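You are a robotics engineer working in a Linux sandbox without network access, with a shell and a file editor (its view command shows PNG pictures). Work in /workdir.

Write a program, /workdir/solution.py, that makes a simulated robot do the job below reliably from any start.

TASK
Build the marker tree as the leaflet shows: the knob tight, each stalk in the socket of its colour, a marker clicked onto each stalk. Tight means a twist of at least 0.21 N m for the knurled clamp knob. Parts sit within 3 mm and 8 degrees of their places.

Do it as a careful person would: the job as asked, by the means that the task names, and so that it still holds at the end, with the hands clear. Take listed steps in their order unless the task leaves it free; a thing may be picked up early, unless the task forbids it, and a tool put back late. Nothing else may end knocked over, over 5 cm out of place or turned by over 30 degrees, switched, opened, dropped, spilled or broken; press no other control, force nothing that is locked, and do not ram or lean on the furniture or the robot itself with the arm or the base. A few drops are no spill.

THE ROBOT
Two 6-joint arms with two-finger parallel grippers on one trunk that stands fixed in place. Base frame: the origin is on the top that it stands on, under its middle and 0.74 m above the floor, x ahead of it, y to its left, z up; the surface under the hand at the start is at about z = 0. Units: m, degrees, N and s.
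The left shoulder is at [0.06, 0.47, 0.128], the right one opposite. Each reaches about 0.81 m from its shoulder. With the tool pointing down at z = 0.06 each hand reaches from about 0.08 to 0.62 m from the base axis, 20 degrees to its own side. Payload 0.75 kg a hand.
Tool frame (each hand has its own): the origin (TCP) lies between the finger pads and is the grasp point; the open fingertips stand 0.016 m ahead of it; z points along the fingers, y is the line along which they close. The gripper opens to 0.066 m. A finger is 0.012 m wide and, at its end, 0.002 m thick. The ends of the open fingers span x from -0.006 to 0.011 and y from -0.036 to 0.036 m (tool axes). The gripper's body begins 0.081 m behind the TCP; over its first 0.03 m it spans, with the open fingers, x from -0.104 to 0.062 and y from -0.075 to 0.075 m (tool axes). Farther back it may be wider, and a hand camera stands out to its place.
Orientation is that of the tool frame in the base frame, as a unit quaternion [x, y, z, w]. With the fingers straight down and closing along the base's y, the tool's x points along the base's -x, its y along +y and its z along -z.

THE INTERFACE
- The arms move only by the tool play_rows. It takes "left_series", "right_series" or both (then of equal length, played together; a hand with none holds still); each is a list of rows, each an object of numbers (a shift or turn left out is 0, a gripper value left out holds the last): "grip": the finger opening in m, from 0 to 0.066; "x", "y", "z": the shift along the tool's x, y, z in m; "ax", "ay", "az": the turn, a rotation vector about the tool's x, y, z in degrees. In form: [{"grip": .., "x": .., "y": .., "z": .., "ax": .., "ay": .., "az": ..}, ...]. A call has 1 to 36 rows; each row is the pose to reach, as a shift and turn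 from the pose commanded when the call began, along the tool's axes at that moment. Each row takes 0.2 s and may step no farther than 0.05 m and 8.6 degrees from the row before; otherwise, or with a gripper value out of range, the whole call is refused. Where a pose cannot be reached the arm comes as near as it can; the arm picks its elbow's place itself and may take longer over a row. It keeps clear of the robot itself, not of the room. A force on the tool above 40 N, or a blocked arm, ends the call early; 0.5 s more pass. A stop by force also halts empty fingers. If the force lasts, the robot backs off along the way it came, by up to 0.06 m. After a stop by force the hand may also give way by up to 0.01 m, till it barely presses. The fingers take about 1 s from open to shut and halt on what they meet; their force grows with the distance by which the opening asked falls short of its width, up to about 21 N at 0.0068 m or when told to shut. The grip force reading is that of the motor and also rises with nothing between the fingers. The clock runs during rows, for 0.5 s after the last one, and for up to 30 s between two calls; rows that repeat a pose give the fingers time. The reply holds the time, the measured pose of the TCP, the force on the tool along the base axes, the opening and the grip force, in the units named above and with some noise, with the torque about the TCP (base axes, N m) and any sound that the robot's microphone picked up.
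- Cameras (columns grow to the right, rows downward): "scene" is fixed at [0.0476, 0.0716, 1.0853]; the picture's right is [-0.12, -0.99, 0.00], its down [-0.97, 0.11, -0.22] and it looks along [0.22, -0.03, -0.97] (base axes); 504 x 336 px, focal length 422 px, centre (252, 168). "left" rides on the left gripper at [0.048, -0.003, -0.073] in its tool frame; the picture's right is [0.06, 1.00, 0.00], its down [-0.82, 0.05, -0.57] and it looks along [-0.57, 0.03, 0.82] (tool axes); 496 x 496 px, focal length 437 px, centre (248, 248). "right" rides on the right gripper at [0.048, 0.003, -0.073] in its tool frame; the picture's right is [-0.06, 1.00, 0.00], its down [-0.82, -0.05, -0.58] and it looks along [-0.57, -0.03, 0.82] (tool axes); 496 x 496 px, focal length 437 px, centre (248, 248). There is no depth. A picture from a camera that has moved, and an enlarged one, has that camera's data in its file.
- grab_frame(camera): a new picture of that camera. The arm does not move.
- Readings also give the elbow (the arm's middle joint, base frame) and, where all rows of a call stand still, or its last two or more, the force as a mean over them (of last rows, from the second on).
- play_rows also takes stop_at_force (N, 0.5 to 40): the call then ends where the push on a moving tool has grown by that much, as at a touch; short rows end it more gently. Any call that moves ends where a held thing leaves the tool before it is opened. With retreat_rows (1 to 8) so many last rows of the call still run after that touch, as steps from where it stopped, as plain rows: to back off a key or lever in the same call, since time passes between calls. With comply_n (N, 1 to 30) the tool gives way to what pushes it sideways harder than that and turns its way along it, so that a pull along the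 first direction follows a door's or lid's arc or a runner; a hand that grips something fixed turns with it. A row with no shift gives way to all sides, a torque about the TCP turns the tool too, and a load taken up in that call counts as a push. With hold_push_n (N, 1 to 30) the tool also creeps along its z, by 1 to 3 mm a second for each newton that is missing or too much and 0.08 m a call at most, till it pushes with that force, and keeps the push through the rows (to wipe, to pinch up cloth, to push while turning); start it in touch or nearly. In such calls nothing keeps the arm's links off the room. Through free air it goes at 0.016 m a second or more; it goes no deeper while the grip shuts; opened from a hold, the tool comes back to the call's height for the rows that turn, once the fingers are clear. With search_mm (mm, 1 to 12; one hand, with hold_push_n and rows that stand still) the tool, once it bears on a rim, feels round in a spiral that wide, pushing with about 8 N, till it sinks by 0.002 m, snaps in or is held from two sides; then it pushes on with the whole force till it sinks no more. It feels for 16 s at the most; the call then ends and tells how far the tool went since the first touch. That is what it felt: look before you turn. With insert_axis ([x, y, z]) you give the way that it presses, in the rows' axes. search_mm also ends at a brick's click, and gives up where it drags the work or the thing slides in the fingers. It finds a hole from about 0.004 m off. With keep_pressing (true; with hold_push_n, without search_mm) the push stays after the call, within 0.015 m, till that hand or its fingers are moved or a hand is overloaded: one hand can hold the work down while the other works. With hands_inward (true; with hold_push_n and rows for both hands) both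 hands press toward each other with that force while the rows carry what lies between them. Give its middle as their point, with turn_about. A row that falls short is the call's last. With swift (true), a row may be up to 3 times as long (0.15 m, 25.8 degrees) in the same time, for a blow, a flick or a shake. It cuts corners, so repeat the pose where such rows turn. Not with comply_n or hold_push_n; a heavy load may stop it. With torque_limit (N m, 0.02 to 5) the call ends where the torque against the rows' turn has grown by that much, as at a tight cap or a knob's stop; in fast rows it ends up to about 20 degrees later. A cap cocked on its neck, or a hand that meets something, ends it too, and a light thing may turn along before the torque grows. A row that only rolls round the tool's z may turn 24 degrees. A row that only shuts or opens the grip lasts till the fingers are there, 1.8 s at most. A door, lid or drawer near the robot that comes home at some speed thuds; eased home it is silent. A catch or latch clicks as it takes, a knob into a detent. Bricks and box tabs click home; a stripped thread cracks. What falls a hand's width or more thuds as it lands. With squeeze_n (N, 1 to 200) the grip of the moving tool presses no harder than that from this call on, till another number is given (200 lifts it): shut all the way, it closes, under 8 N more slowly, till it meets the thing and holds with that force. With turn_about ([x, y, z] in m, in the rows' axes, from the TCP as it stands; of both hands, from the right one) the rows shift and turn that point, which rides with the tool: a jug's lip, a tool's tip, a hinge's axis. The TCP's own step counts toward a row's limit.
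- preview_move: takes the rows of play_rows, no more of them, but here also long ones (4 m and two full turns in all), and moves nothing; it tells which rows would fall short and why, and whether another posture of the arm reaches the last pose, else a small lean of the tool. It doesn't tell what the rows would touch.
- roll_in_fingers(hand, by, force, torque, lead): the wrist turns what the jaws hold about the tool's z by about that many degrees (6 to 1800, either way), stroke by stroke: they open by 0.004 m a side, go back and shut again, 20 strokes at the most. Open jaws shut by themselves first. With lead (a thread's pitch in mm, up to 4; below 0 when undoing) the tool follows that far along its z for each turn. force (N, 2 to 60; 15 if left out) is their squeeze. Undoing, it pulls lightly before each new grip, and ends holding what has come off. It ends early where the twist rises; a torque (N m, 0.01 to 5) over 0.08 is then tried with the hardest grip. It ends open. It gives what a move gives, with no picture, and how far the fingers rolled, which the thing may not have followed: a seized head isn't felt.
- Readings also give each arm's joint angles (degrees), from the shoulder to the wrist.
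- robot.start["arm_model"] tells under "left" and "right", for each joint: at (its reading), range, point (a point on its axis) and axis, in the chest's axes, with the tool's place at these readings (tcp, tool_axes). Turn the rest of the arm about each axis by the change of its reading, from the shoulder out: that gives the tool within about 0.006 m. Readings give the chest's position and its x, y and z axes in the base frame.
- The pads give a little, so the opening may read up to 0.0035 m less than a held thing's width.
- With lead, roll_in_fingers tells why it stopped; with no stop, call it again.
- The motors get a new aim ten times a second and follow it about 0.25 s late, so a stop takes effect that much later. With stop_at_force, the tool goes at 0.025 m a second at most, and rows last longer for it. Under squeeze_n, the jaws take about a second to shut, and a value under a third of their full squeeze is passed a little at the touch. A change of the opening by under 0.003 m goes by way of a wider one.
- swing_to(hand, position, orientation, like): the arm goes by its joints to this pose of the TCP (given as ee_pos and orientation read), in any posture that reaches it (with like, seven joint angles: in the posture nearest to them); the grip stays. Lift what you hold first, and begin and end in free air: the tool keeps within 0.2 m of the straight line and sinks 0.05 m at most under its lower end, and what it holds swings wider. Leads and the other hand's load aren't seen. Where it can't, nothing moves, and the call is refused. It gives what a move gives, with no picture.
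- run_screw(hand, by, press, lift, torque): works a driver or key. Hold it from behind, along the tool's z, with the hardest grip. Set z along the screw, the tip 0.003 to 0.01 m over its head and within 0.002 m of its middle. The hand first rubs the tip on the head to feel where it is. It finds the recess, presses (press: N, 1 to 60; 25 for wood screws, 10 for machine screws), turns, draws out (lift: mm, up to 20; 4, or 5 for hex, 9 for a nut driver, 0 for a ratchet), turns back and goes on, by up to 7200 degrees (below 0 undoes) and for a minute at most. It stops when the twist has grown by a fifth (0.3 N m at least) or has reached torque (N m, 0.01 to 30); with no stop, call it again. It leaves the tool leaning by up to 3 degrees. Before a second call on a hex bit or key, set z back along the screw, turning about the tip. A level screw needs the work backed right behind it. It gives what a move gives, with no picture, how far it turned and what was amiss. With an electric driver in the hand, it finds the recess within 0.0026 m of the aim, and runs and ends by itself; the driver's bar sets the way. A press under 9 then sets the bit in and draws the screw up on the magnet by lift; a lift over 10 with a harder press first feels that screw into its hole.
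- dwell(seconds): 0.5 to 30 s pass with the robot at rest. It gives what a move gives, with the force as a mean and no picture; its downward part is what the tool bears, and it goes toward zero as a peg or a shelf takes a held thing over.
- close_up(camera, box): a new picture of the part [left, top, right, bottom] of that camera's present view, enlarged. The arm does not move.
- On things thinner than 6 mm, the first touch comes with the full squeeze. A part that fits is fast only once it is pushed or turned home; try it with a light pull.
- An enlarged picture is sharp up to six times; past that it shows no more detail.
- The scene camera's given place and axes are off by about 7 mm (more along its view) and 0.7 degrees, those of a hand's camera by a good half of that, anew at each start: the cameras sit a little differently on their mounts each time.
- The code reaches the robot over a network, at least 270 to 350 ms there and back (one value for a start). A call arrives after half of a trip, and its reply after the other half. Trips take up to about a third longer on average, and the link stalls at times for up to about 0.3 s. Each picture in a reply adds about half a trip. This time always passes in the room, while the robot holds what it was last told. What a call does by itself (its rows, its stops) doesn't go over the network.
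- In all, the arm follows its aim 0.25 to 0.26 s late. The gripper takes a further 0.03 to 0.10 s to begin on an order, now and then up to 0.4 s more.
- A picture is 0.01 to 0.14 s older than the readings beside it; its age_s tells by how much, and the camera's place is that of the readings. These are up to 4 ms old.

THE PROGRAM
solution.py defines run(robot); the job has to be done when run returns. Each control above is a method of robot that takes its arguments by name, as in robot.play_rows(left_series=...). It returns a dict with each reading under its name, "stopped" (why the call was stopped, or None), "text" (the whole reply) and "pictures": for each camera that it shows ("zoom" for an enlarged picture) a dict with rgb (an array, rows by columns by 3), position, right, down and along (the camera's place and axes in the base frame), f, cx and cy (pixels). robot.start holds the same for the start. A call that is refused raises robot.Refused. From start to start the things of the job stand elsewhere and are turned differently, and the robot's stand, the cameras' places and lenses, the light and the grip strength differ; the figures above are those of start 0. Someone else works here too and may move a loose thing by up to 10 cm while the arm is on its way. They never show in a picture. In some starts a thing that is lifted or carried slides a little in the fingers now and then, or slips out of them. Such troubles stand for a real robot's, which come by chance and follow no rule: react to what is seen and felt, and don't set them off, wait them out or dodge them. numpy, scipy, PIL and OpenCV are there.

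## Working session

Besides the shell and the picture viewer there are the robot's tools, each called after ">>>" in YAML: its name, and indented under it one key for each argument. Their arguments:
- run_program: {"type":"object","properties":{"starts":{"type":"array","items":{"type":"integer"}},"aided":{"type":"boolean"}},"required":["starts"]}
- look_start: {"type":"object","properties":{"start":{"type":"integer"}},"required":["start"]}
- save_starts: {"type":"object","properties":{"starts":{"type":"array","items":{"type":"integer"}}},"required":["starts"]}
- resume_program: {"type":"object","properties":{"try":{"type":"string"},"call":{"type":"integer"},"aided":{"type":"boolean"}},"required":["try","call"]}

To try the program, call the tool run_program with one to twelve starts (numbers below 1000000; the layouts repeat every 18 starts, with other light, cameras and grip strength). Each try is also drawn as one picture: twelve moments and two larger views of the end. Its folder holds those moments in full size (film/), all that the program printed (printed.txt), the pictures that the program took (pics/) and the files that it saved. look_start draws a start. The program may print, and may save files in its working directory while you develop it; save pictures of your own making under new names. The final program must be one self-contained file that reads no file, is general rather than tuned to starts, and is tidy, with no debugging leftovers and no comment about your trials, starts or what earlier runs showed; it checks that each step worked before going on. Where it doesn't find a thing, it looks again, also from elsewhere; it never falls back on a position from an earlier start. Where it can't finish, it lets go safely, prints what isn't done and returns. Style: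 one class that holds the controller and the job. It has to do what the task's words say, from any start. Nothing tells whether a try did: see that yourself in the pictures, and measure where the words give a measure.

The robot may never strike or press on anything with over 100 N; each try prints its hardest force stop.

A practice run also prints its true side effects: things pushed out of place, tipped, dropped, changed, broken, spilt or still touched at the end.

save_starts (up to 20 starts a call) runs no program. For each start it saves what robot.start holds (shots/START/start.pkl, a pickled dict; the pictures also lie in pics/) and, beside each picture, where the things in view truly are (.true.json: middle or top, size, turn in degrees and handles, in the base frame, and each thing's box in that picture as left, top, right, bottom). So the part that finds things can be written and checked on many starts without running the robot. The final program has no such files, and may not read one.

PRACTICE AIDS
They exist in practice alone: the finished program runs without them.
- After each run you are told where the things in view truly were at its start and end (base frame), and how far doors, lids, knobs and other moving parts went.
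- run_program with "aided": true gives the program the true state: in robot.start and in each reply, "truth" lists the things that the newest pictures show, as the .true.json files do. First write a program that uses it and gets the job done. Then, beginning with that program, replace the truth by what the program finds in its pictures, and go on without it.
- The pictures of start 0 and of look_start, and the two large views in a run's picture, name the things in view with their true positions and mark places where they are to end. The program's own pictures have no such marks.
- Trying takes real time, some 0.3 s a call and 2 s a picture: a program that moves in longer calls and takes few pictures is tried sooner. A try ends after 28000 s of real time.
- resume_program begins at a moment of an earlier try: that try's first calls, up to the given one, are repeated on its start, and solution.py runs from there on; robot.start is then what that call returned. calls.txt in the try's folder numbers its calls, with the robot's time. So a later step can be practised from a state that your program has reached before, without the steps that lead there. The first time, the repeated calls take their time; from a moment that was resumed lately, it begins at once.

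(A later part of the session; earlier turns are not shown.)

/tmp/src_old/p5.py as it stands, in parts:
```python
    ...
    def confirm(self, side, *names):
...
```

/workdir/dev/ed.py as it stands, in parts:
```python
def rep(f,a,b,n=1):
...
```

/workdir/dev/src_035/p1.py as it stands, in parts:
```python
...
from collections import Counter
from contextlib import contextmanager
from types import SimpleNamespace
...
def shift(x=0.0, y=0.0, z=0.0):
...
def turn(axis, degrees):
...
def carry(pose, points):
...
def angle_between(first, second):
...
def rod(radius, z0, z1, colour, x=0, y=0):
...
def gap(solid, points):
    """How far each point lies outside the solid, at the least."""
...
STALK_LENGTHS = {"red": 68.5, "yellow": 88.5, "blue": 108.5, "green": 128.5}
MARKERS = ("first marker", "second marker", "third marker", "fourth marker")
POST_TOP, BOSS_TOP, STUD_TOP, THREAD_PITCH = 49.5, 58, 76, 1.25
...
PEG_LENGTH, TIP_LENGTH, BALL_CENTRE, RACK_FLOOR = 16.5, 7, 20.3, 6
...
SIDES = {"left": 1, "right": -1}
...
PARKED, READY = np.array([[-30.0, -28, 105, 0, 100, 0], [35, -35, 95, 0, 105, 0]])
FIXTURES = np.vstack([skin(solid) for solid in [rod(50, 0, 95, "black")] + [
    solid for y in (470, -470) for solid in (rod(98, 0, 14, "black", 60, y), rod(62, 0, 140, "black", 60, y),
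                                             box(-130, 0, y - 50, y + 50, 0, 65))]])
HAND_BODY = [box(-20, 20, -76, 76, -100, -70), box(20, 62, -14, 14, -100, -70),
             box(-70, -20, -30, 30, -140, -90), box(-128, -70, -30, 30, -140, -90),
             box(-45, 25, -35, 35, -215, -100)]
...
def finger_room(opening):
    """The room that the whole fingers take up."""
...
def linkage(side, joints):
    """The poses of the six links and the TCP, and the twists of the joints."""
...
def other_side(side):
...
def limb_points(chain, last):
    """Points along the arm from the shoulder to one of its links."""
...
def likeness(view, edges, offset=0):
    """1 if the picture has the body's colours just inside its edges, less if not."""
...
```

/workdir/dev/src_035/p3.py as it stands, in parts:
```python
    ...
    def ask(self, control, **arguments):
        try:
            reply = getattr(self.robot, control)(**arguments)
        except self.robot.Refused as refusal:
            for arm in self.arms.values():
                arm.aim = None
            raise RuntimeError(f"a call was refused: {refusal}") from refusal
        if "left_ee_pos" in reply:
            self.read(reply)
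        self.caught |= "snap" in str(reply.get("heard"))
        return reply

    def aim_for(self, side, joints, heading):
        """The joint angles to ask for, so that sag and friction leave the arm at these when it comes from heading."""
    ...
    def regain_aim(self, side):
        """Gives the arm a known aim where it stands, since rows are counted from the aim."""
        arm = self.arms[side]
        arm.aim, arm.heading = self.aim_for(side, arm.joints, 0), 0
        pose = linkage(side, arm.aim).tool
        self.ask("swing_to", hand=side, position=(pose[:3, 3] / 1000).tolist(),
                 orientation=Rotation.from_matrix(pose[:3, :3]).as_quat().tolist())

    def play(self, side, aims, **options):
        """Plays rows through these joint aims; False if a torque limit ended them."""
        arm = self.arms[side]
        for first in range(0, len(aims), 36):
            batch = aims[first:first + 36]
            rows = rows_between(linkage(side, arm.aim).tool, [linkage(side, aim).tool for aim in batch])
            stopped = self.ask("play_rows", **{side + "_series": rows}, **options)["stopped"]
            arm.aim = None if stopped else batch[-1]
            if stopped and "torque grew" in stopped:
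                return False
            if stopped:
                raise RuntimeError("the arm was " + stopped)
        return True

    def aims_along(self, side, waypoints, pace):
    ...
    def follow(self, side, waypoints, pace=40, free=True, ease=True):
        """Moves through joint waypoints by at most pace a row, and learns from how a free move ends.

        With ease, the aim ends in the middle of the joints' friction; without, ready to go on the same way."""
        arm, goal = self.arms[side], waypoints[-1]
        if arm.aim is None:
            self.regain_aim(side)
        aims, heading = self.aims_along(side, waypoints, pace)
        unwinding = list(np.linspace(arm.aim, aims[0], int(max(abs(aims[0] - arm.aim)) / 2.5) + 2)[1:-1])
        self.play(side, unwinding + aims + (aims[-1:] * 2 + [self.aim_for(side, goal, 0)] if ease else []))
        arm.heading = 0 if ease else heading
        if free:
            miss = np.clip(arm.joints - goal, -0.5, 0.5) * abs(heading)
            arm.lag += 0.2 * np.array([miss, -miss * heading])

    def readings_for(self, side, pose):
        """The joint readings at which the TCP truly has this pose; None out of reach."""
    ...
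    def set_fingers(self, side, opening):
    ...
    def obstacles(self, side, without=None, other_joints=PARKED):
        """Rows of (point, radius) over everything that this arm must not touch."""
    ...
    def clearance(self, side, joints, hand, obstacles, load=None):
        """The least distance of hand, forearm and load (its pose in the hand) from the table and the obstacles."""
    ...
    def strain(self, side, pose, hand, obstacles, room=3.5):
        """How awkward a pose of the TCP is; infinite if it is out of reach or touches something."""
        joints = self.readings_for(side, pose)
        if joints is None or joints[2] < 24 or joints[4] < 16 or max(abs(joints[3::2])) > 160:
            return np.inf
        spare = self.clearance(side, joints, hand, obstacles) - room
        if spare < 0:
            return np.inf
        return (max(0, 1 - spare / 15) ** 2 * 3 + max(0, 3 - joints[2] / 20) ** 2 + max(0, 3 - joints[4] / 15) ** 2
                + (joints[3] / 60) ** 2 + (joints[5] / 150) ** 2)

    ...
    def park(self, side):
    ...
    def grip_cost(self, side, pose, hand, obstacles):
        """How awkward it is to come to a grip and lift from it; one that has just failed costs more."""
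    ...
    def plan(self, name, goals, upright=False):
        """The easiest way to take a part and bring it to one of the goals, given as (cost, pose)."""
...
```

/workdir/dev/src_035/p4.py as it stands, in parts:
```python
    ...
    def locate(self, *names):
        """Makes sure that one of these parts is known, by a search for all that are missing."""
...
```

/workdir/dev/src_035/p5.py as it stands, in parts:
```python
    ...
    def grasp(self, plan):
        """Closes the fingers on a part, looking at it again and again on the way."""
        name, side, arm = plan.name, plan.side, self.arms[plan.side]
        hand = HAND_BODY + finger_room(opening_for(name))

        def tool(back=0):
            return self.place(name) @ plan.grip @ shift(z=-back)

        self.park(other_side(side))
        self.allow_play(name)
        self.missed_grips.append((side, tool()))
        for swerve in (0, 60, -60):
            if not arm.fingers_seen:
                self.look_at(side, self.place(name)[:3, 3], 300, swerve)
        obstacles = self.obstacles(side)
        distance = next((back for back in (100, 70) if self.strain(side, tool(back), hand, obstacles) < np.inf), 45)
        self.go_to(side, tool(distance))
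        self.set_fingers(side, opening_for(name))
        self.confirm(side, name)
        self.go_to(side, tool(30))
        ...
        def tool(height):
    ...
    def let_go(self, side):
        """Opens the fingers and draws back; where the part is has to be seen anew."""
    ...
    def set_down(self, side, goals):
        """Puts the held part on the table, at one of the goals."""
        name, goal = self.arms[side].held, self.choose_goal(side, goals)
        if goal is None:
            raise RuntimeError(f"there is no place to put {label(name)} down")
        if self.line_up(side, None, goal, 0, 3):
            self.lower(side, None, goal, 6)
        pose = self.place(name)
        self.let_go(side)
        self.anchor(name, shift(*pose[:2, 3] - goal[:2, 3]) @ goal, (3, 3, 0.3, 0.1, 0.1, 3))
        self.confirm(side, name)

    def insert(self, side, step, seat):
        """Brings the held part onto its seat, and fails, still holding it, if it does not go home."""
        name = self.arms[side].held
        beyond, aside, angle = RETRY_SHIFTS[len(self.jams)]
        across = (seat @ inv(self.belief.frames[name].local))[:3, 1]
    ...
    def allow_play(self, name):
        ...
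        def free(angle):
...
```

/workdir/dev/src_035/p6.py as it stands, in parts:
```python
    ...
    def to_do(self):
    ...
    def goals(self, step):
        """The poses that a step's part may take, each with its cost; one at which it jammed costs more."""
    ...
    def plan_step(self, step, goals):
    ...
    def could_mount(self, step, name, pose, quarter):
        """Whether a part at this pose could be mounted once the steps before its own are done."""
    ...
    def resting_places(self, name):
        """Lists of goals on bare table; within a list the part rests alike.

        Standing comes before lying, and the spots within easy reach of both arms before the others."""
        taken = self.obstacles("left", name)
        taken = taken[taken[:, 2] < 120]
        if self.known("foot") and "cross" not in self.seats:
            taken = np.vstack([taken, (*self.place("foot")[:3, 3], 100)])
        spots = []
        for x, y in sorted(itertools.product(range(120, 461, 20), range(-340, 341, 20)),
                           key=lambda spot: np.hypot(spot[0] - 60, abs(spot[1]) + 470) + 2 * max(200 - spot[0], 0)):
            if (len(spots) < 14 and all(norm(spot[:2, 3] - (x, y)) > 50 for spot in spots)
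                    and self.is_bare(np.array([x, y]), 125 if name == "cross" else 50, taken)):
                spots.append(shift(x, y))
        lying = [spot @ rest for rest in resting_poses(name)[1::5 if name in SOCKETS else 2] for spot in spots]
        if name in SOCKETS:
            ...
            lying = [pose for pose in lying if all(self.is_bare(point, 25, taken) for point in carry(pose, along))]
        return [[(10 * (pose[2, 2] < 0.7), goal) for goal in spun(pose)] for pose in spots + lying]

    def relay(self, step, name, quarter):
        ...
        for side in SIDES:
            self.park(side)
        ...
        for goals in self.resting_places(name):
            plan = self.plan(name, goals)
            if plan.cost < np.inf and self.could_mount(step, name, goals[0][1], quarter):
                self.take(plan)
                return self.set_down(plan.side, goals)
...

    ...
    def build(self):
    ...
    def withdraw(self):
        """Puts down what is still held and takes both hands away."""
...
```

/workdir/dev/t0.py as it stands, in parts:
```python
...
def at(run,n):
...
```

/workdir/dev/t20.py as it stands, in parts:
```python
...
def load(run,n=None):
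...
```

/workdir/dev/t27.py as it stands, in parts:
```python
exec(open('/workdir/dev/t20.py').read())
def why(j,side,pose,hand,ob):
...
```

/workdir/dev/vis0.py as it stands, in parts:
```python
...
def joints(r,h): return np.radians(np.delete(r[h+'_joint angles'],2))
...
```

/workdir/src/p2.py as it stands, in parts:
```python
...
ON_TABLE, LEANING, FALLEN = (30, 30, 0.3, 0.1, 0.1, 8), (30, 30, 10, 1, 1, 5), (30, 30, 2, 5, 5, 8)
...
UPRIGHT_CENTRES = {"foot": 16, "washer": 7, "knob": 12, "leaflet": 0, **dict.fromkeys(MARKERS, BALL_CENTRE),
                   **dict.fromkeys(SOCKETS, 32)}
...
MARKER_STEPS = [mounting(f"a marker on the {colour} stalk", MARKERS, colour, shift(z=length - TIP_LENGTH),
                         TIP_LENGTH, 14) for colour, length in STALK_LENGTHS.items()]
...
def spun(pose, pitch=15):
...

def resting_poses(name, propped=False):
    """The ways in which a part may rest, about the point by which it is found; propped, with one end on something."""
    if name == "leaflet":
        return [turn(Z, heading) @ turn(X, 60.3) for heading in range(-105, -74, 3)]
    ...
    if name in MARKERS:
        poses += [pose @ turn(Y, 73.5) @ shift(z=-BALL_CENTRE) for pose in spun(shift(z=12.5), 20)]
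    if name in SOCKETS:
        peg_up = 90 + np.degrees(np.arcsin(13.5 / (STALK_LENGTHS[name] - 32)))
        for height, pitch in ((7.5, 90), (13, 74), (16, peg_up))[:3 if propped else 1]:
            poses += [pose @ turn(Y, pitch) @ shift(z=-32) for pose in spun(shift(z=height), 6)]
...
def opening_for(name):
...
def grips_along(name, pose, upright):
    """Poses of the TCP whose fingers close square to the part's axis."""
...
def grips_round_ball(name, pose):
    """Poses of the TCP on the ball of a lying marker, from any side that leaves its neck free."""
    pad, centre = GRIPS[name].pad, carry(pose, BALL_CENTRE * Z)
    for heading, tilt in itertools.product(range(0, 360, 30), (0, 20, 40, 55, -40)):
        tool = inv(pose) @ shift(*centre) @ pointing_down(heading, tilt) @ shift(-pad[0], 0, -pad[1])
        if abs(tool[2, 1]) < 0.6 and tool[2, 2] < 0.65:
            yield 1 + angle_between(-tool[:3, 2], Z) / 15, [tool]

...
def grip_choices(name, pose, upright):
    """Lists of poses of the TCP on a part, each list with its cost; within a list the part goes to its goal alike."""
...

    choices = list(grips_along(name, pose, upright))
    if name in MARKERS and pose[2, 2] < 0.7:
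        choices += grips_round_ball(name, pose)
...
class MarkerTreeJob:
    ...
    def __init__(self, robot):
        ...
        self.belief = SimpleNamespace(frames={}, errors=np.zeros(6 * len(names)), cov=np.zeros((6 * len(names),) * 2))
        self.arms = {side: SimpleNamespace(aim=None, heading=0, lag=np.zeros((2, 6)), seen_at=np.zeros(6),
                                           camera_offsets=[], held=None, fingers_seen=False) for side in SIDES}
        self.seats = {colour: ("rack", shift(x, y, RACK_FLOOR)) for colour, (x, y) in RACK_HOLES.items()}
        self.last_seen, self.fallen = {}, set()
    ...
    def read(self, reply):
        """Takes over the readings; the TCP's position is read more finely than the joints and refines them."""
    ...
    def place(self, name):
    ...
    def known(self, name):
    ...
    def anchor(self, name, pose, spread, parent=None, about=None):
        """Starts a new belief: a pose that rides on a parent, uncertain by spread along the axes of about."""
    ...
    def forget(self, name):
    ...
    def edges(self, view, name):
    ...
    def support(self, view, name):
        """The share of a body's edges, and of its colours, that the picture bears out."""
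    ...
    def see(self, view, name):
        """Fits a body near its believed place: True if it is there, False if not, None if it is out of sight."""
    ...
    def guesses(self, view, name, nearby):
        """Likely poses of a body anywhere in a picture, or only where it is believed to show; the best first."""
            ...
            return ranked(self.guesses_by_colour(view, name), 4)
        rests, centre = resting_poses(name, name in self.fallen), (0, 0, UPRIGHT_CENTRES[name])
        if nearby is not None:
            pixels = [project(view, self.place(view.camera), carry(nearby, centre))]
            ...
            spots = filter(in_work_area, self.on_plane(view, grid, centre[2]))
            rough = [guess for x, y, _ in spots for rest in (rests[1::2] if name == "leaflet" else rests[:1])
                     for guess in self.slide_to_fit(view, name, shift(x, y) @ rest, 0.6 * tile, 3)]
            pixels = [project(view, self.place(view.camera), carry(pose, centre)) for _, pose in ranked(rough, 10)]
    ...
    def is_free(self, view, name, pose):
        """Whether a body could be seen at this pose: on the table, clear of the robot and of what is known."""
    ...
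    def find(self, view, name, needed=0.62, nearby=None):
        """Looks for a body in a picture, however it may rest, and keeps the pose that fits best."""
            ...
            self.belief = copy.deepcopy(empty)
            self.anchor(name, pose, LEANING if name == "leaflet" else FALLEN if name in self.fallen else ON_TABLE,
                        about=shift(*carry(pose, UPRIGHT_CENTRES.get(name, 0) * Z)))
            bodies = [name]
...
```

```bash
cd /workdir; export OMP_NUM_THREADS=1 OPENBLAS_NUM_THREADS=1 PYTHONPATH=$PYTHONPATH:/workdir/dev; cp -r src dev/src_036; python3 - <<'E'
from ed import rep
rep('p1.py','from contextlib import contextmanager','from contextlib import contextmanager, suppress')
# aim bookkeeping
rep('p2.py','''        self.arms = {side: SimpleNamespace(aim=None, heading=0, lag=np.zeros((2, 6)), seen_at=np.zeros(6),
                                           camera_offsets=[], held=None, fingers_seen=False) for side in SIDES}
''','''        self.arms = {side: SimpleNamespace(aim=None, adrift=True, heading=0, lag=np.zeros((2, 6)), seen_at=np.zeros(6),
                                           camera_offsets=[], held=None, fingers_seen=False) for side in SIDES}
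''')
rep('p3.py','''            for arm in self.arms.values():
                arm.aim = None
''','''            for arm in self.arms.values():
                arm.adrift = True
''')
rep('p3.py','''        """Gives the arm a known aim where it stands, since rows are counted from the aim."""
        arm = self.arms[side]
        arm.aim, arm.heading = self.aim_for(side, arm.joints, 0), 0
        pose = linkage(side, arm.aim).tool
        self.ask("swing_to", hand=side, position=(pose[:3, 3] / 1000).tolist(),
                 orientation=Rotation.from_matrix(pose[:3, :3]).as_quat().tolist())
''','''        """Gives the arm a known aim where it stands, since rows are counted from the aim.

        At the edge of its reach the arm may refuse; then an estimate has to do until the next move."""
        arm = self.arms[side]
        arm.aim, arm.heading = self.aim_for(side, arm.joints, 0), 0
        pose = linkage(side, arm.aim).tool
        with suppress(RuntimeError):
            self.ask("swing_to", hand=side, position=(pose[:3, 3] / 1000).tolist(),
                     orientation=Rotation.from_matrix(pose[:3, :3]).as_quat().tolist())
            arm.adrift = False
''')
rep('p3.py','''            stopped = self.ask("play_rows", **{side + "_series": rows}, **options)["stopped"]
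            arm.aim = None if stopped else batch[-1]
            if stopped and "torque grew" in stopped:
                return False
            if stopped:
                raise RuntimeError("the arm was " + stopped)
        return True
''','''            reply = self.ask("play_rows", **{side + "_series": rows}, **options)
            arm.aim, stopped = batch[-1], reply["stopped"]
            if stopped or "out of reach" in reply["text"]:
                arm.adrift = True
                if stopped and "torque grew" in stopped:
                    return False
                raise RuntimeError("the arm was " + (stopped or "asked for more than it can reach"))
        return True
''')
rep('p3.py','''        if arm.aim is None:
            self.regain_aim(side)
        aims, heading''','''        if arm.adrift:
            self.regain_aim(side)
        aims, heading''')
rep('p3.py','''        if joints is None or joints[2] < 24 or joints[4] < 16 or max(abs(joints[3::2])) > 160:''',
'''        if joints is None or not 24 < joints[2] < 150 or joints[4] < 16 or max(abs(joints[3::2])) > 160:''')
rep('p5.py','''        self.park(other_side(side))
        self.allow_play(name)
''','''        self.park(other_side(side))
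        self.regain_aim(side)
        self.allow_play(name)
''')
# a marker that stands on its ball
rep('p2.py','''def resting_poses(name, propped=False):
    """The ways in which a part may rest, about the point by which it is found; propped, with one end on something."""
''','''def on_ball(pitch):
    """A marker with its ball on the table and its axis so far from upright."""
    return shift(z=12.5) @ turn(Y, pitch) @ shift(z=-BALL_CENTRE)


def is_inverted(pose):
    return pose[2, 2] < -0.7


def resting_poses(name, upset=False):
    """The ways in which a part may rest, about the point by which it is found.

    Once upset, a stalk may also have one end on something, and a marker may have its neck up."""
''')
rep('p2.py','''        poses += [pose @ turn(Y, 73.5) @ shift(z=-BALL_CENTRE) for pose in spun(shift(z=12.5), 20)]
''','''        poses += [pose @ on_ball(73.5) for pose in spun(shift(), 20)] + [on_ball(180)] * upset
''')
rep('p2.py','[:3 if propped else 1]','[:3 if upset else 1]')
rep('p2.py','''    """Poses of the TCP on the ball of a lying marker, from any side that leaves its neck free."""
''','''    """Poses of the TCP on the ball of a toppled marker: from any side that leaves its neck free, or past the neck."""
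''')
rep('p2.py','''        if abs(tool[2, 1]) < 0.6 and tool[2, 2] < 0.65:
''','''        if abs(tool[2, 1]) < 0.6 and (tool[2, 2] > 0.65) == is_inverted(pose):
''')
rep('p2.py','''    choices = list(grips_along(name, pose, upright))
''','''    choices = [] if is_inverted(pose) else list(grips_along(name, pose, upright))
''')
rep('p2.py','''        rests, centre = resting_poses(name, name in self.fallen), (0, 0, UPRIGHT_CENTRES[name])
''','''        rests = resting_poses(name, name in (self.last_seen if name in MARKERS else self.fallen))
        centre = (0, 0, UPRIGHT_CENTRES[name])
''')
rep('p2.py','''            self.anchor(name, pose, LEANING if name == "leaflet" else FALLEN if name in self.fallen else ON_TABLE,
''','''            tumbled = name in self.fallen or is_inverted(pose)
            self.anchor(name, pose, LEANING if name == "leaflet" else FALLEN if tumbled else ON_TABLE,
''')
rep('p5.py','''        self.let_go(side)
        self.anchor(name, shift(*pose[:2, 3] - goal[:2, 3]) @ goal, (3, 3, 0.3, 0.1, 0.1, 3))
        self.confirm(side, name)
''','''        self.let_go(side)
        if rolls_over(goal):
            self.fallen.add(name)
            self.locate(name)
        else:
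            self.anchor(name, shift(*pose[:2, 3] - goal[:2, 3]) @ goal, (3, 3, 0.3, 0.1, 0.1, 3))
            self.confirm(side, name)
''')
rep('p2.py','''def resting_poses(name, upset=False):''','''def rolls_over(pose):
    """Whether a marker that is let go at this pose has its neck in the air."""
    return pose[2, 2] < -0.2


def resting_poses(name, upset=False):''')
rep('p6.py','''        Standing comes before lying, and the spots within easy reach of both arms before the others."""''',
'''        Standing comes before lying, and the spots within easy reach of both arms before the others.
        A marker with its neck up is let go at a slant, from where it rolls onto its side."""''')
rep('p6.py','''        return [[(10 * (pose[2, 2] < 0.7), goal) for goal in spun(pose)] for pose in spots + lying]
''','''        slanted = [spot @ on_ball(pitch) for spot in spots for pitch in (105, 120, 140) if name in MARKERS]
        return [[(10 * (pose[2, 2] < 0.7) + 10 * rolls_over(pose), goal) for goal in spun(pose)]
                for pose in (slanted if is_inverted(self.place(name)) else spots + lying + slanted)]
''')
rep('p6.py','''            plan = self.plan(name, goals)
            if plan.cost < np.inf and self.could_mount(step, name, goals[0][1], quarter):
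''','''            plan, pose = self.plan(name, goals), goals[0][1]
            if plan.cost < np.inf and (rolls_over(pose) or self.could_mount(step, name, pose, quarter)):
''')
E
grep -n "aim is None\|aim = None" src/*.py dev/tail.py dev/lib.py; cat dev/lib.py | tail -20; cat dev/t0.py | head -40; cat dev/t20.py | head -30
cat runs/0{27,31,36}_*/dev.txt | grep -E "\] move " | grep -v 229 | sed -E 's/.* q \[ *//; s/\].*//' | awk '$3>138{print int($3/2)*2}' | sort -n | uniq -c
```

```text
import sys,time,pickle,glob,json
sys.path.insert(0,'/workdir/dev')
exec(''.join(open(f).read() for f in sorted(glob.glob('/workdir/src/p?.py'))))
np.set_printoptions(precision=1,suppress=True,linewidth=170)
def overlay(j,view,names=None,k=1):
    im=cv2.resize(view.rgb,None,fx=k,fy=k,interpolation=cv2.INTER_CUBIC).copy()
    for name in names or j.bodies(view):
        e=j.edges(view,name)
        if not len(e.pixels): continue
        m,f=find_edges(view,e,e.pixels,2.5)
        for a,ok,b in zip(e.pixels,f&(abs(m)<1.2),e.bounding):
            cv2.circle(im,(int((a[0]*k-.5)*16),int((a[1]*k-.5)*16)),11,(0,255,0) if ok else (255,0,255) if b else (0,160,255),-1,cv2.LINE_AA,4)
    return im
def truth(s):
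    T={}
    for f in glob.glob(f'/workdir/shots/{s%18}/pics/*.true.json'):
        for t in json.load(open(f))['things']: T[(t['name'],tuple(t['centre']))]=t
    return list(T.values())
def stitch(L):
    pics=[list(x['pictures'].values())[0] for n,kw,x in L[1:] if x.get('pictures')]
    whole=cv2.resize(pics[0]['rgb'],None,fx=3,fy=3).astype(np.float32)
    for p in pics[1:]:
        x,y=int(756-p['cx']),int(504-p['cy']);part=whole[y:y+336,x:x+504]
        part[:]=p['rgb']*(part.mean((0,1))/p['rgb'].mean((0,1)))
    return prepare(np.clip(whole,0,255).astype(np.uint8),pics[1]['f'],(756,504),'scene')
def at(run,n):
    d=glob.glob(f'/workdir/runs/{run}')[0];L=pickle.load(open(d+'/log.pkl','rb'))
    j=MarkerTreeJob.__new__(MarkerTreeJob);vars(j).update(pickle.load(open(d+'/s%03d.pkl'%n,'rb')))
    c=L[n][1]['camera'];p=L[n][2]['pictures'][c];j.log=L
    return j,prepare(p['rgb'],p['f'],(p['cx'],p['cy']),camera_frame(c))
exec(open('/workdir/dev/t0.py').read())
def load(run,n=None):
    f=sorted(glob.glob(f'/workdir/runs/{run}/m_*.pkl'))[-1] if n is None else f'/workdir/runs/{run}/m_{n:03d}.pkl'
    j=MarkerTreeJob.__new__(MarkerTreeJob);vars(j).update(pickle.load(open(f,'rb')))
    L=pickle.load(open(f'/workdir/runs/{run}/log.pkl','rb'));i=[k for k,x in enumerate(L) if x[0]=='grab_frame' and x[1]['camera']=='scene'][0]
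    j.table_view=stitch(L[i-1:i+10]);return j
def feas(j,nm):
    here=j.place(nm);hand=HAND_BODY+finger_room(opening_for(nm));print(nm,here[:3,3],here[:3,2])
    for side in SIDES:
        ob=j.obstacles(side);out=[]
        for c,gs in grip_choices(nm,here,False):
            for g in gs:
                s=j.strain(side,here@g,hand,ob)
                if s<np.inf: out.append('%.0f/%.1f'%(angle_between(-g[:3,2],Z),s))
        print(side,out)
    sp=list(j.free_spots(nm));print(len(sp),[tuple(s[:2,3].astype(int).tolist()) for s in sp[:40:3]])
if __name__=='__main__' and sys.argv[0].endswith('t20.py'):
    feas(load('021_start25'),'second marker');j=load('021_start23');feas(j,'knob')
    print({n:j.place(n)[:3,3] for n in MODELS if j.known(n)})
     48 138
     16 140
     43 142
     44 144
     19 146
     10 148
      8 150
      8 152
      2 154
     10 156
      7 158
      2 160
      3 164
      2 166
      2 168
```

```bash
cd /workdir; export OMP_NUM_THREADS=1 OPENBLAS_NUM_THREADS=1 PYTHONPATH=$PYTHONPATH:/workdir/dev; for d in runs/0{27,31,36}_*; do grep -E "\] move " $d/dev.txt | sed -E 's/^\[([0-9]+) .* q \[ */\1 /; s/\].*//' | awk -v d=$d '$4>149.5 && d!~/229/{print d,$0}' | head -4; done; cat > /tmp/t1.py <<'E'
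exec(open('/workdir/dev/t20.py').read())
j=load('036_start229',533);t=time.time();st=MARKER_STEPS[3];p=j.plan_step(st,j.goals(st));print(p.cost,p.side,j.readings_for(p.side,j.place(p.name)@p.grip),time.time()-t)
for n in (406,410,636,851,855):
    j,v=at('036_start234',n);nm='fourth marker'
    if j.known(nm): j.forget(nm)
    j.mirages=[];t=time.time();r=j.find(v,nm);print(n,r,*((j.place(nm)[:3,3],j.place(nm)[:3,2],j.support(v,nm)) if r else ()),time.time()-t)
    if n==406: keep=j
j=keep;j.table_view=load('036_start234',412).table_view
t=time.time();print(j.plan_step(st,j.goals(st)).cost,time.time()-t)
for goals in j.resting_places(nm)[:6]:
    p=j.plan(nm,goals);print(goals[0][1][:3,3],goals[0][1][2,2],p.cost,getattr(p,'side',0),p.cost<np.inf and angle_between(-p.grip[:3,2],Z),time.time()-t)
E
python3 /tmp/t1.py
```

```text
runs/027_start201 275 45.9 -36.8 153.5 -15.7  51.5  41.9
runs/027_start201 277 44.4 -31.6 155.9 -16.6  43.8  42.3
runs/027_start201 281 44.2 -34.6 152.5 -15.1  50.4  40.2
runs/027_start203 321 31.2 -23.  150.3 -16.6  40.   33.8
runs/027_start206 378 48.9 -49.1 150.    9.6  68.3 -44.7
runs/027_start206 381 54.4 -38.  158.7  10.9  47.7 -43.3
runs/027_start206 383 56.  -31.7 161.   12.4  39.  -44.1
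runs/027_start206 389 56.2 -36.4 157.7  11.   46.9 -42.3
runs/027_start208 370 46.4 -35.4 157.   10.2  48.5 -53.5
runs/027_start208 372 48.5 -28.7 159.2  12.2  39.7 -54.3
runs/027_start208 376 48.9 -33.2 156.   10.3  47.4 -51.1
runs/027_start211 307 28.9 -18.7 150.7   2.8  46.3  34.5
runs/031_start219 244 45.6 -37.  153.4 -15.6  51.7  41.5
runs/031_start219 246 44.1 -31.8 155.9 -16.6  43.9  41.8
runs/031_start219 251 43.9 -34.7 152.6 -15.4  50.2  39.7
runs/031_start221 71 75.6 -27.4 153.6  -3.5  53.6  13.6
runs/031_start221 73 75.4 -22.3 156.2  -3.5  45.9  13.4
runs/031_start221 77 75.3 -26.7 153.6  -3.5  53.1  13.2
runs/031_start221 338 32.  -30.  149.6 -15.1  46.6  28.5
runs/036_start224 345 55.4 -37.7 158.5  10.   47.7 -41.7
runs/036_start224 347 56.7 -31.6 160.9  11.5  39.1 -42.9
runs/036_start224 353 56.8 -36.3 157.6   9.9  47.  -40.5
runs/036_start226 390 45.6 -34.5 156.6  11.   49.  -54.8
runs/036_start226 392 47.9 -28.3 158.9  12.8  40.3 -55.4
runs/036_start226 396 48.3 -32.7 156.   11.1  47.4 -52.7
runs/036_start227 40 32.3 -15.3 149.7   3.1  45.2 107.5
4.288969262519608 right [   2.    -1.2  143.2   30.3   64.3 -144.7] 0.2749960422515869
406 True [360.9 -74.5  32.9] [-0.1  0.1 -1. ] 0.9065420560747663 2.9921789169311523
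410 False 2.8440802097320557
636 False 2.4530961513519287
851 False 2.4217584133148193
855 False 2.0357863903045654
inf 0.29333996772766113
[180.4  60.   17.8] -0.25881904510252074 35.67063139854258 left 138.79935487232893 0.7708122730255127
[182.4  60.   22.6] -0.4999999999999998 34.882925763286906 left 138.79935487232893 1.1469686031341553
[187.   60.   28.1] -0.7660444431189779 34.37216515590245 left 138.79935487232893 1.5336873531341553
[300.4  40.   17.8] -0.25881904510252074 inf 0 False 1.8849058151245117
[302.4  40.   22.6] -0.4999999999999998 inf 0 False 2.250851631164551
[307.   40.   28.1] -0.7660444431189779 35.16553259601603 left 138.79935487232893 2.628563404083252
```

```bash
cd /workdir; export OMP_NUM_THREADS=1 OPENBLAS_NUM_THREADS=1 PYTHONPATH=$PYTHONPATH:/workdir/dev; cat > /tmp/t2.py <<'E'
exec(open('/workdir/dev/t20.py').read())
def parts(side,q):
    ch=linkage(side,np.array(q));tool=ch.tool;limbs=limb_points(ch,3);out=[]
    for pts,r in ((FIXTURES,1),(limbs,28)):
        loc=carry(inv(tool),pts);out.append(np.array([np.min(gap(s,loc))-r for s in (HAND_BODY if r==1 else HAND_BODY[:-1])]))
    return out
for tag,q in (('BAD',[-15.9,-20.8,156.3,41.6,59.7,-124.4]),('BAD',[-10.9,-16.5,158.6,46.7,52.6,-126.6]),('edge',[-16.9,-20.6,156.2,41.6,60,-125.2]),('edge',[99.8,-65.1,155.6,-33.4,86.6,101.0]),('ok',[-27.5,-27.4,147.3,34,77.9,-122.6]),
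  ('ok',[56,-31.7,161,12.4,39,-44.1]),('ok',[54.4,-38,158.7,10.9,47.7,-43.3]),('ok',[48.5,-28.7,159.2,12.2,39.7,-54.3]),('ok',[44.4,-31.6,155.9,-16.6,43.8,42.3]),('ok',[75.4,-22.3,156.2,-3.5,45.9,13.4]),('ok',[32.3,-15.3,149.7,3.1,45.2,107.5])):
    print(tag,*parts('right',q))
nm='fourth marker';ims=[]
for n in (410,636,851,855):
    j,v=at('036_start234',n)
    if j.known(nm): j.forget(nm)
    j.mirages=[]
    g=j.guesses(v,nm,None);print(n,[(round(float(s),2),p[:3,3].round().tolist(),round(p[2,2],1)) for s,p in g[:4]])
    P=shift(360.9,-74.5,0)@on_ball(180);print(' free',j.is_free(v,nm,P))
    j.anchor(nm,P,(2,2,2,5,5,8));print(' see',j.see(v,nm),j.support(v,nm),likeness(v,j.edges(v,nm)),j.place(nm)[:3,3],j.place(nm)[:3,2])
E
python3 /tmp/t2.py
```

```text
BAD [16.3 43.9 60.7 72.5 54. ] [ 51.7 113.7  82.5  82.5]
BAD [16.  37.2 59.4 72.5 52.2] [ 50.2 112.2  92.7  92.7]
edge [16.3 44.8 61.2 70.5 54.5] [ 52.3 114.3  82.   82. ]
edge [23.8 15.4 54.1 94.3 42.1] [20.6 36.  40.  40. ]
ok [20.2 80.2 66.1 76.5 60.6] [57. 93. 53. 53.]
ok [ 39.   17.   79.  125.6  34.6] [ 75.4  33.4 109.7 109.7]
ok [ 39.   16.1  79.  125.5  34.6] [75.4 33.4 99.3 99.3]
ok [ 30.1  28.   70.6 111.4  34.3] [ 66.5  58.5 106.5 108.9]
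ok [ 63.9  30.2 103.9 153.9  58.9] [102.7  60.7 104.2 104.2]
ok [ 70.1  28.1  93.3 125.5  65.1] [108.1  66.1 101.6 111.9]
ok [40.6 76.9 84.7 84.7 79.7] [ 77.2 139.2 102.5 102.5]
410 [(0.22, [354.0, -109.0, 7.0], np.float64(0.3)), (0.21, [329.0, -230.0, 13.0], np.float64(0.3)), (0.2, [358.0, -112.0, 7.0], np.float64(0.3)), (0.2, [357.0, -72.0, -0.0], np.float64(1.0))]
 free True
 see True 0.910828025477707 1 [359.8 -74.3  34.5] [-0.2  0.1 -1. ]
636 [(0.22, [373.0, -77.0, 7.0], np.float64(0.3)), (0.19, [365.0, -75.0, -0.0], np.float64(1.0)), (0.14, [328.0, -59.0, 7.0], np.float64(0.3)), (0.14, [310.0, -57.0, 7.0], np.float64(0.3))]
 free True
 see True 0.9047619047619048 0.9983579638752053 [361.3 -74.1  33.1] [-0.1  0.1 -1. ]
851 [(0.23, [482.0, -201.0, 7.0], np.float64(0.3)), (0.22, [491.0, -202.0, 0.0], np.float64(1.0)), (0.2, [482.0, -195.0, 7.0], np.float64(0.3)), (0.19, [371.0, -76.0, 7.0], np.float64(0.3))]
 free True
 see True 0.9137931034482759 1 [363.1 -75.2  34.1] [-0.1  0.1 -1. ]
855 [(0.22, [366.0, -218.0, 7.0], np.float64(0.3)), (0.22, [359.0, -103.0, 7.0], np.float64(0.3)), (0.22, [168.0, -413.0, 0.0], np.float64(1.0)), (0.2, [329.0, -234.0, 7.0], np.float64(0.3))]
 free True
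 see True 0.9192546583850931 1 [363.2 -73.3  32.8] [-0.1  0.1 -1. ]
```

```bash
cd /workdir; export OMP_NUM_THREADS=1 OPENBLAS_NUM_THREADS=1 PYTHONPATH=$PYTHONPATH:/workdir/dev; python3 - <<'E'
from ed import rep
rep('p3.py','not 24 < joints[2] < 150 or','joints[2] < 24 or')
rep('p1.py','rod(62, 0, 140, "black", 60, y)','rod(71, 0, 140, "black", 60, y)')
rep('p2.py','''            rough = [guess for x, y, _ in spots for rest in (rests[1::2] if name == "leaflet" else rests[:1])
''','''            samples = rests[1::2] if name == "leaflet" else [rests[0], *filter(is_inverted, rests)]
            rough = [guess for x, y, _ in spots for rest in samples
''')
E
cat >> /tmp/t1.py <<'E'
for r,n in (('036_start224',None),('036_start226',None),('031_start219',None),('027_start206',None),('031_start221',None)):
    import re
    want={'036_start224':345,'036_start226':390,'031_start219':244,'027_start206':381,'031_start221':71}[r]
    n=max(k for k in [int(f[-7:-4]) for f in glob.glob(f'/workdir/runs/{r}/m_*.pkl')] if k<want)
    j=load(r,n);j.mirages=getattr(j,'mirages',[]);st=j.to_do()[0];p=j.plan_step(st,j.goals(st));print(r,n,st.title,p.name,p.cost,p.cost<np.inf and (p.side,j.readings_for(p.side,j.place(p.name)@p.grip)))
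E
python3 /tmp/t1.py
cat > dev/jrest.py <<'E'
def job(d):
    for a in d.arms.values(): a.adrift=False
    d.jams=[];d.mirages=[]
    d.build();d.withdraw();print('left to do',[s.title for s in d.to_do()])
E
dev/build.sh jrest runs/036_start234/m_412.pkl
```

```text
4.269624913127753 right [  -9.   -15.   158.7   48.5   50.7 -126.8] 0.31304383277893066
406 True [360.9 -74.5  32.9] [-0.1  0.1 -1. ] 0.9065420560747663 2.1863291263580322
410 True [359.5 -74.4  34.6] [-0.2  0.1 -1. ] 0.910828025477707 2.1740798950195312
636 False 2.330839157104492
851 True [363.7 -75.4  33.4] [-0.1  0.1 -1. ] 0.9166666666666666 2.1161632537841797
855 False 2.0697643756866455
inf 0.28331422805786133
[180.4  60.   17.8] -0.25881904510252074 35.67063139854258 left 138.79935487232893 0.75173020362854
[182.4  60.   22.6] -0.4999999999999998 34.882925763286906 left 138.79935487232893 1.1185500621795654
[187.   60.   28.1] -0.7660444431189779 34.37216515590245 left 138.79935487232893 1.457406759262085
[300.4  40.   17.8] -0.25881904510252074 inf 0 False 1.7719852924346924
[302.4  40.   22.6] -0.4999999999999998 inf 0 False 2.0961620807647705
[307.   40.   28.1] -0.7660444431189779 35.16553259601603 left 138.79935487232893 2.4315547943115234
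036_start224 341 a marker on the blue stalk second marker 1.6916799391451387 ('right', array([ 58. , -29.7, 161.3,  11. ,  37.1, -41.4]))
036_start226 386 a marker on the blue stalk second marker 1.7667484552519062 ('right', array([ 48.1, -27.3, 159.4,  13.2,  39. , -55.6]))
031_start219 240 the blue stalk in its socket blue 4.830648593411872 ('right', array([ 43.3, -30.7, 156.5, -16.9,  42. ,  41.7]))
Traceback (most recent call last):
  File "/tmp/t1.py", line 16, in <module>
    j=load(r,n);j.mirages=getattr(j,'mirages',[]);st=j.to_do()[0];p=j.plan_step(st,j.goals(st));print(r,n,st.title,p.name,p.cost,p.cost<np.inf and (p.side,j.readings_for(p.side,j.place(p.name)@p.grip)))
                                                                    ~~~~~~~~~~~^^^^^^^^^^^^^^^^
  File "<string>", line 1805, in plan_step
  File "<string>", line 1289, in plan
  File "<string>", line 577, in cheapest
  File "<string>", line 1289, in <genexpr>
  File "<string>", line 1278, in grip_cost
AttributeError: 'MarkerTreeJob' object has no attribute 'missed_grips'
```

```bash
cd /workdir; export OMP_NUM_THREADS=1 OPENBLAS_NUM_THREADS=1 PYTHONPATH=$PYTHONPATH:/workdir/dev; cat > /tmp/t3.py <<'E'
exec(open('/workdir/dev/t20.py').read())
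j=load('036_start229',533);nm='first marker';here=j.place(nm);hand=HAND_BODY+finger_room(opening_for(nm));ob=j.obstacles('right')
for c,gs in grip_choices(nm,here,False):
    for g in gs:
        s=j.grip_cost('right',here@g,hand,ob)
        if s<np.inf and c>1:
            q=j.readings_for('right',here@g);tool=linkage('right',q).tool;loc=carry(inv(tool),FIXTURES)
            print('%.1f %.1f'%(c,s),q,'%.1f'%j.clearance('right',q,hand,ob),np.array([np.min(gap(b,loc))-1 for b in HAND_BODY]))
E
python3 /tmp/t3.py | head -30; sed -n '/^FIXTURES/,+2p' src/p1.py
```

```text
1.3 2.6 [  -9.   -15.   158.7   48.5   50.7 -126.8] 9.0 [10.3 38.3 52.8 66.7 44.9]
1.3 2.8 [  -6.5   -9.5  153.2   42.2   55.7 -133.5] 7.8 [27.3 60.4 72.5 75.2 60.1]
1.3 2.8 [  -2.6   -5.   148.    36.2   60.2 -139.2] 7.5 [39.8 72.6 72.8 85.8 70.3]
1.3 2.6 [   2.    -1.2  143.2   30.3   64.3 -144.7] 8.2 [42.4 79.4 82.6 87.7 83. ]
1.3 2.8 [   7.1    1.8  139.1   24.7   67.8 -150.2] 7.5 [42.4 87.8 76.8 76.8 72.3]
1.3 2.7 [  12.5    4.2  135.7   19.2   70.8 -156. ] 7.8 [51.5 89.  60.6 56.5 63.2]
1.3 2.8 [ 57.3  -1.3 143.4 -24.6  64.4 156.1] 7.8 [32.5 77.6 52.6 52.6 53.3]
1.3 2.9 [ 61.9  -5.1 148.2 -30.4  60.3 150.6] 7.5 [25.3 69.8 63.8 63.8 58.8]
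1.3 2.7 [ 65.7  -9.7 153.4 -36.5  55.9 144.8] 8.2 [20.5 63.4 64.5 64.5 59.5]
1.3 3.0 [ 68.2 -15.2 158.9 -42.8  50.9 138.1] 7.5 [ 8.  48.  51.3 54.1 46.3]
2.0 2.9 [ -18.5   -7.3  158.8   54.6   57.2 -142.6] 9.0 [10.5 37.8 53.9 59.3 46.5]
2.0 3.1 [ -13.9   -2.   152.1   46.8   61.9 -145.2] 7.8 [28.6 61.2 67.4 76.8 50.8]
2.0 3.0 [  -8.5    2.4  145.8   39.7   66.5 -148. ] 7.5 [38.1 73.1 67.5 86.9 67.8]
2.0 2.7 [  -2.6    6.1  140.2   33.1   70.9 -151.1] 8.2 [43.9 79.7 82.  88.6 83.6]
2.0 2.9 [   3.6    9.1  135.3   26.9   74.8 -154.9] 7.5 [46.1 88.1 78.9 78.9 76.4]
2.0 2.8 [  10.    11.5  131.3   20.8   78.1 -159.1] 7.8 [59.4 92.6 66.2 66.2 72.6]
2.0 3.0 [ 67.7   2.3 146.  -33.9  66.6 159.2] 7.5 [27.  68.3 61.4 61.4 57.2]
2.0 3.0 [ 73.1  -2.1 152.2 -41.   62.  156.4] 8.2 [19.1 59.8 59.7 61.5 52.8]
2.0 3.3 [ 77.7  -7.4 159.  -48.8  57.4 153.8] 7.5 [ 5.4 44.7 47.5 47.5 42.1]
FIXTURES = np.vstack([skin(solid) for solid in [rod(50, 0, 95, "black")] + [
    solid for y in (470, -470) for solid in (rod(98, 0, 14, "black", 60, y), rod(71, 0, 140, "black", 60, y),
                                             box(-130, 0, y - 50, y + 50, 0, 65))]])
```

>>> resume_program:
  try: "036_start234"
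  call: 412

```text
start 234: the program ran to its end; ended at 1120 s after 79 calls; force stops 0; side effects: none; picture: runs/037_start234/film.png
truly, at the start (base frame, m): marker foot middle [0.244, -0.057, 0.038], turned 165.0 degrees; marker cross middle [0.182, 0.268, 0.011], turned 111.0 degrees; thick washer middle [0.368, -0.015, 0.005], turned 161.0 degrees; marker stalk middle [0.394, -0.346, 0.04], turned -64.0 degrees; marker stalk middle [0.35, -0.252, 0.07], turned -64.0 degrees; marker stalk middle [0.417, -0.393, 0.06], turned -64.0 degrees; marker stalk middle [0.372, -0.299, 0.05], turned -64.0 degrees; knurled clamp knob middle [0.399, 0.044, 0.008], turned 118.0 degrees; reflecting marker middle [0.268, -0.174, 0.016], turned 120.0 degrees; reflecting marker middle [0.329, -0.172, 0.016], turned 153.0 degrees; reflecting marker middle [0.433, -0.114, 0.016], turned 125.0 degrees; reflecting marker middle [0.227, -0.249, 0.016], turned 24.0 degrees; marker rack middle [0.354, -0.336, 0.01], turned -64.0 degrees; pencil middle [0.645, 0.375, 0.004], turned -78.0 degrees
truly, at the end (base frame, m): marker foot middle [0.244, -0.056, 0.038], turned 161.0 degrees; marker cross middle [0.251, -0.055, 0.061], turned -19.0 degrees; thick washer middle [0.243, -0.057, 0.064], turned 178.0 degrees; marker stalk middle [0.324, -0.084, 0.089], turned 55.0 degrees; marker stalk middle [0.264, 0.0, 0.119], turned 55.0 degrees; marker stalk middle [0.226, -0.105, 0.099], turned 22.0 degrees; knurled clamp knob middle [0.244, -0.056, 0.077], turned 27.0 degrees; reflecting marker middle [0.176, -0.032, 0.173], turned 26.0 degrees; reflecting marker middle [0.324, -0.084, 0.133], turned 118.0 degrees; reflecting marker middle [0.264, 0.0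, 0.193], turned -149.0 degrees; reflecting marker middle [0.226, -0.105, 0.153], turned 79.0 degrees; marker rack middle [0.354, -0.338, 0.01], turned -64.0 degrees
left to do []
```

```bash
cd /workdir; export OMP_NUM_THREADS=1 OPENBLAS_NUM_THREADS=1 PYTHONPATH=$PYTHONPATH:/workdir/dev; grep -E "PLAN|FAIL|GRASP|LINED|LOWERED|SEAT|find . fourth marker True|thud" runs/037_start234/dev.txt | cut -c1-150; python3 - <<'E'
from ed import rep
rep('p3.py','''                + (joints[3] / 60) ** 2 + (joints[5] / 150) ** 2)''','''                + max(0, joints[2] - 145) / 15 + (joints[3] / 60) ** 2 + (joints[5] / 150) ** 2)''')
E
cat > dev/jshort.py <<'E'
def job(d):
    for side, arm in d.arms.items():
        d.follow(side, [np.r_[arm.joints[0], arm.joints[1] - 20, arm.joints[2:]], PARKED])
    S='right';A=d.arms[S]
    def attempt(f,*a):
        try: f(*a);print(f.__name__,'ok',A.joints,A.adrift)
        except RuntimeError as e: print(f.__name__,'FAIL',e,A.joints,A.adrift)
    d.set_fingers(S,50)
    attempt(d.travel,S,np.array([-27.5,-27.4,147.3,34,77.9,-122.6]))
    attempt(d.follow,S,[np.array([-15.9,-20.8,156.3,41.6,59.7,-124.4])])
    attempt(d.follow,S,[np.array([-12.5,-18.5,158.6,45,55,-126.])])
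    attempt(d.recover);attempt(d.park,S)
    q=np.array([69.1,40,24.4,-7,69,7.1])
    attempt(d.travel,S,q+(0,-8,16,0,-8,0))
    A.aim=A.aim+(0,-3,6,0,-3,0)
    attempt(d.follow,S,[q])
    attempt(d.follow,S,[q+(0,4,-8,0,4,0)])
    attempt(d.back_off,S,40*Z)
    attempt(d.travel,S,q);attempt(d.park,S)
E
dev/build.sh jshort
```

```text
[3 t968 r13]   find r fourth marker True [359.8 -74.7  33.8] tilt 172 sup 0.70
[14 t977 r29] PLAN fourth marker left 35.7 tilt 141 [359.8 -74.7  33.8]
[25 t1003 r49] GRASP open 23.2 [ 1.5  0.1 -1.  -0.  -0.7  1. ]
[37 t1028 r81] LINED True [-0.5  0.8  3.3  0.2  0.5  0.1] open 23.2 lead 1.0
[40 t1032 r86] LOWERED [ 1.6  0.4  0.9  0.1 -0.4  0.2] open 23.2 [-3.0, 4.7, 15.3]
[45 t1042 r100]   find l fourth marker True [170.8  56.4   4.4] tilt 70 sup 0.82
[45 t1042 r100] PLAN fourth marker left 5.6 tilt 55 [170.8  56.4   4.4]
[57 t1065 r121] GRASP open 23.2 [-2.5 -2.2 -0.9 -0.1 -0.6 -0.1]
[69 t1090 r159] LINED True [ 0.3  0.  10.4  0.   0.3  0.7] open 23.2 lead 0.7
[72 t1094 r167] LOWERED [ 0.2 -0.5  0.9 -0.1 -0.   0.2] open 23.2 [-0.2, -0.6, 5.8]
[75 t1098 r174] SEAT fourth marker [-0.4  0.   0.8  0.2 -0.2 -0. ]
```

>>> run_program:
  starts: [13]
  aided: true

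```text
start 13: the program ran to its end; ended at 59 s after 19 calls; force stops 0; side effects: none; picture: runs/038_start13/film.png
truly, at the start (base frame, m): marker foot middle [0.199, 0.024, 0.038], turned 9.0 degrees; marker cross middle [0.248, 0.407, 0.011], turned -105.0 degrees; thick washer middle [0.329, 0.25, 0.005], turned 51.0 degrees; marker stalk middle [0.185, -0.224, 0.04], turned -91.0 degrees; marker stalk middle [0.185, -0.12, 0.07], turned -91.0 degrees; marker stalk middle [0.184, -0.276, 0.06], turned -91.0 degrees; marker stalk middle [0.185, -0.172, 0.05], turned -91.0 degrees; knurled clamp knob middle [0.309, 0.027, 0.008], turned 166.0 degrees; reflecting marker middle [0.302, -0.159, 0.016], turned -165.0 degrees; reflecting marker middle [0.4, -0.174, 0.016], turned 39.0 degrees; reflecting marker middle [0.22, -0.377, 0.016], turned -174.0 degrees; reflecting marker middle [0.353, -0.173, 0.016], turned -92.0 degrees; marker rack middle [0.152, -0.198, 0.01], turned -91.0 degrees; pencil middle [0.595, 0.525, 0.004], turned -78.0 degrees; tape measure middle [0.575, -0.425, 0.033], turned -70.0 degrees
truly, at the end (base frame, m): marker foot middle [0.199, 0.024, 0.038], turned 9.0 degrees; marker cross middle [0.248, 0.407, 0.011], turned -105.0 degrees; thick washer middle [0.329, 0.25, 0.005], turned 51.0 degrees; marker stalk middle [0.185, -0.224, 0.04], turned -91.0 degrees; marker stalk middle [0.185, -0.12, 0.07], turned -91.0 degrees; marker stalk middle [0.184, -0.276, 0.06], turned -91.0 degrees; marker stalk middle [0.185, -0.172, 0.05], turned -91.0 degrees; knurled clamp knob middle [0.309, 0.027, 0.008], turned 166.0 degrees; reflecting marker middle [0.302, -0.159, 0.016], turned -165.0 degrees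; reflecting marker middle [0.4, -0.174, 0.016], turned 39.0 degrees; reflecting marker middle [0.22, -0.377, 0.016], turned -174.0 degrees; reflecting marker middle [0.353, -0.173, 0.016], turned -92.0 degrees; front plate middle [0.285, -0.91, 0.019], turned -90.0 degrees; plate rest middle [0.285, -0.91, 0.007], turned -90.0 degrees; tape measure middle [0.575, -0.425, 0.033], turned -70.0 degrees; masking tape middle [0.585, -0.68, 0.013], turned -90.0 degrees
travel ok [ -27.   -27.5  147.9   34.6   77.6 -123. ] False
follow FAIL the arm was asked for more than it can reach [ -17.7  -21.8  155.5   40.9   61.8 -124.5] True
follow FAIL the arm was asked for more than it can reach [ -17.7  -21.5  155.7   41.7   61.4 -124.9] True
recover ok [ -26.4  -27.   150.7   36.3   73.3 -123.7] False
park ok [-30.2 -27.9 105.1   0.   99.9   0.2] False
travel ok [69.  32.7 39.9 -6.8 60.9  6.8] False
follow FAIL the arm was asked for more than it can reach [68.9 44.1 17.  -7.2 72.9  6.8] True
follow ok [68.9 43.5 18.4 -7.2 71.8  6.9] False
back_off ok [68.9 43.5 18.4 -7.2 71.8  6.9] False
travel ok [69.  40.3 23.8 -7.2 69.5  7.2] False
park ok [-29.6 -28.  105.2  -0.1  99.9   0.3] False
```

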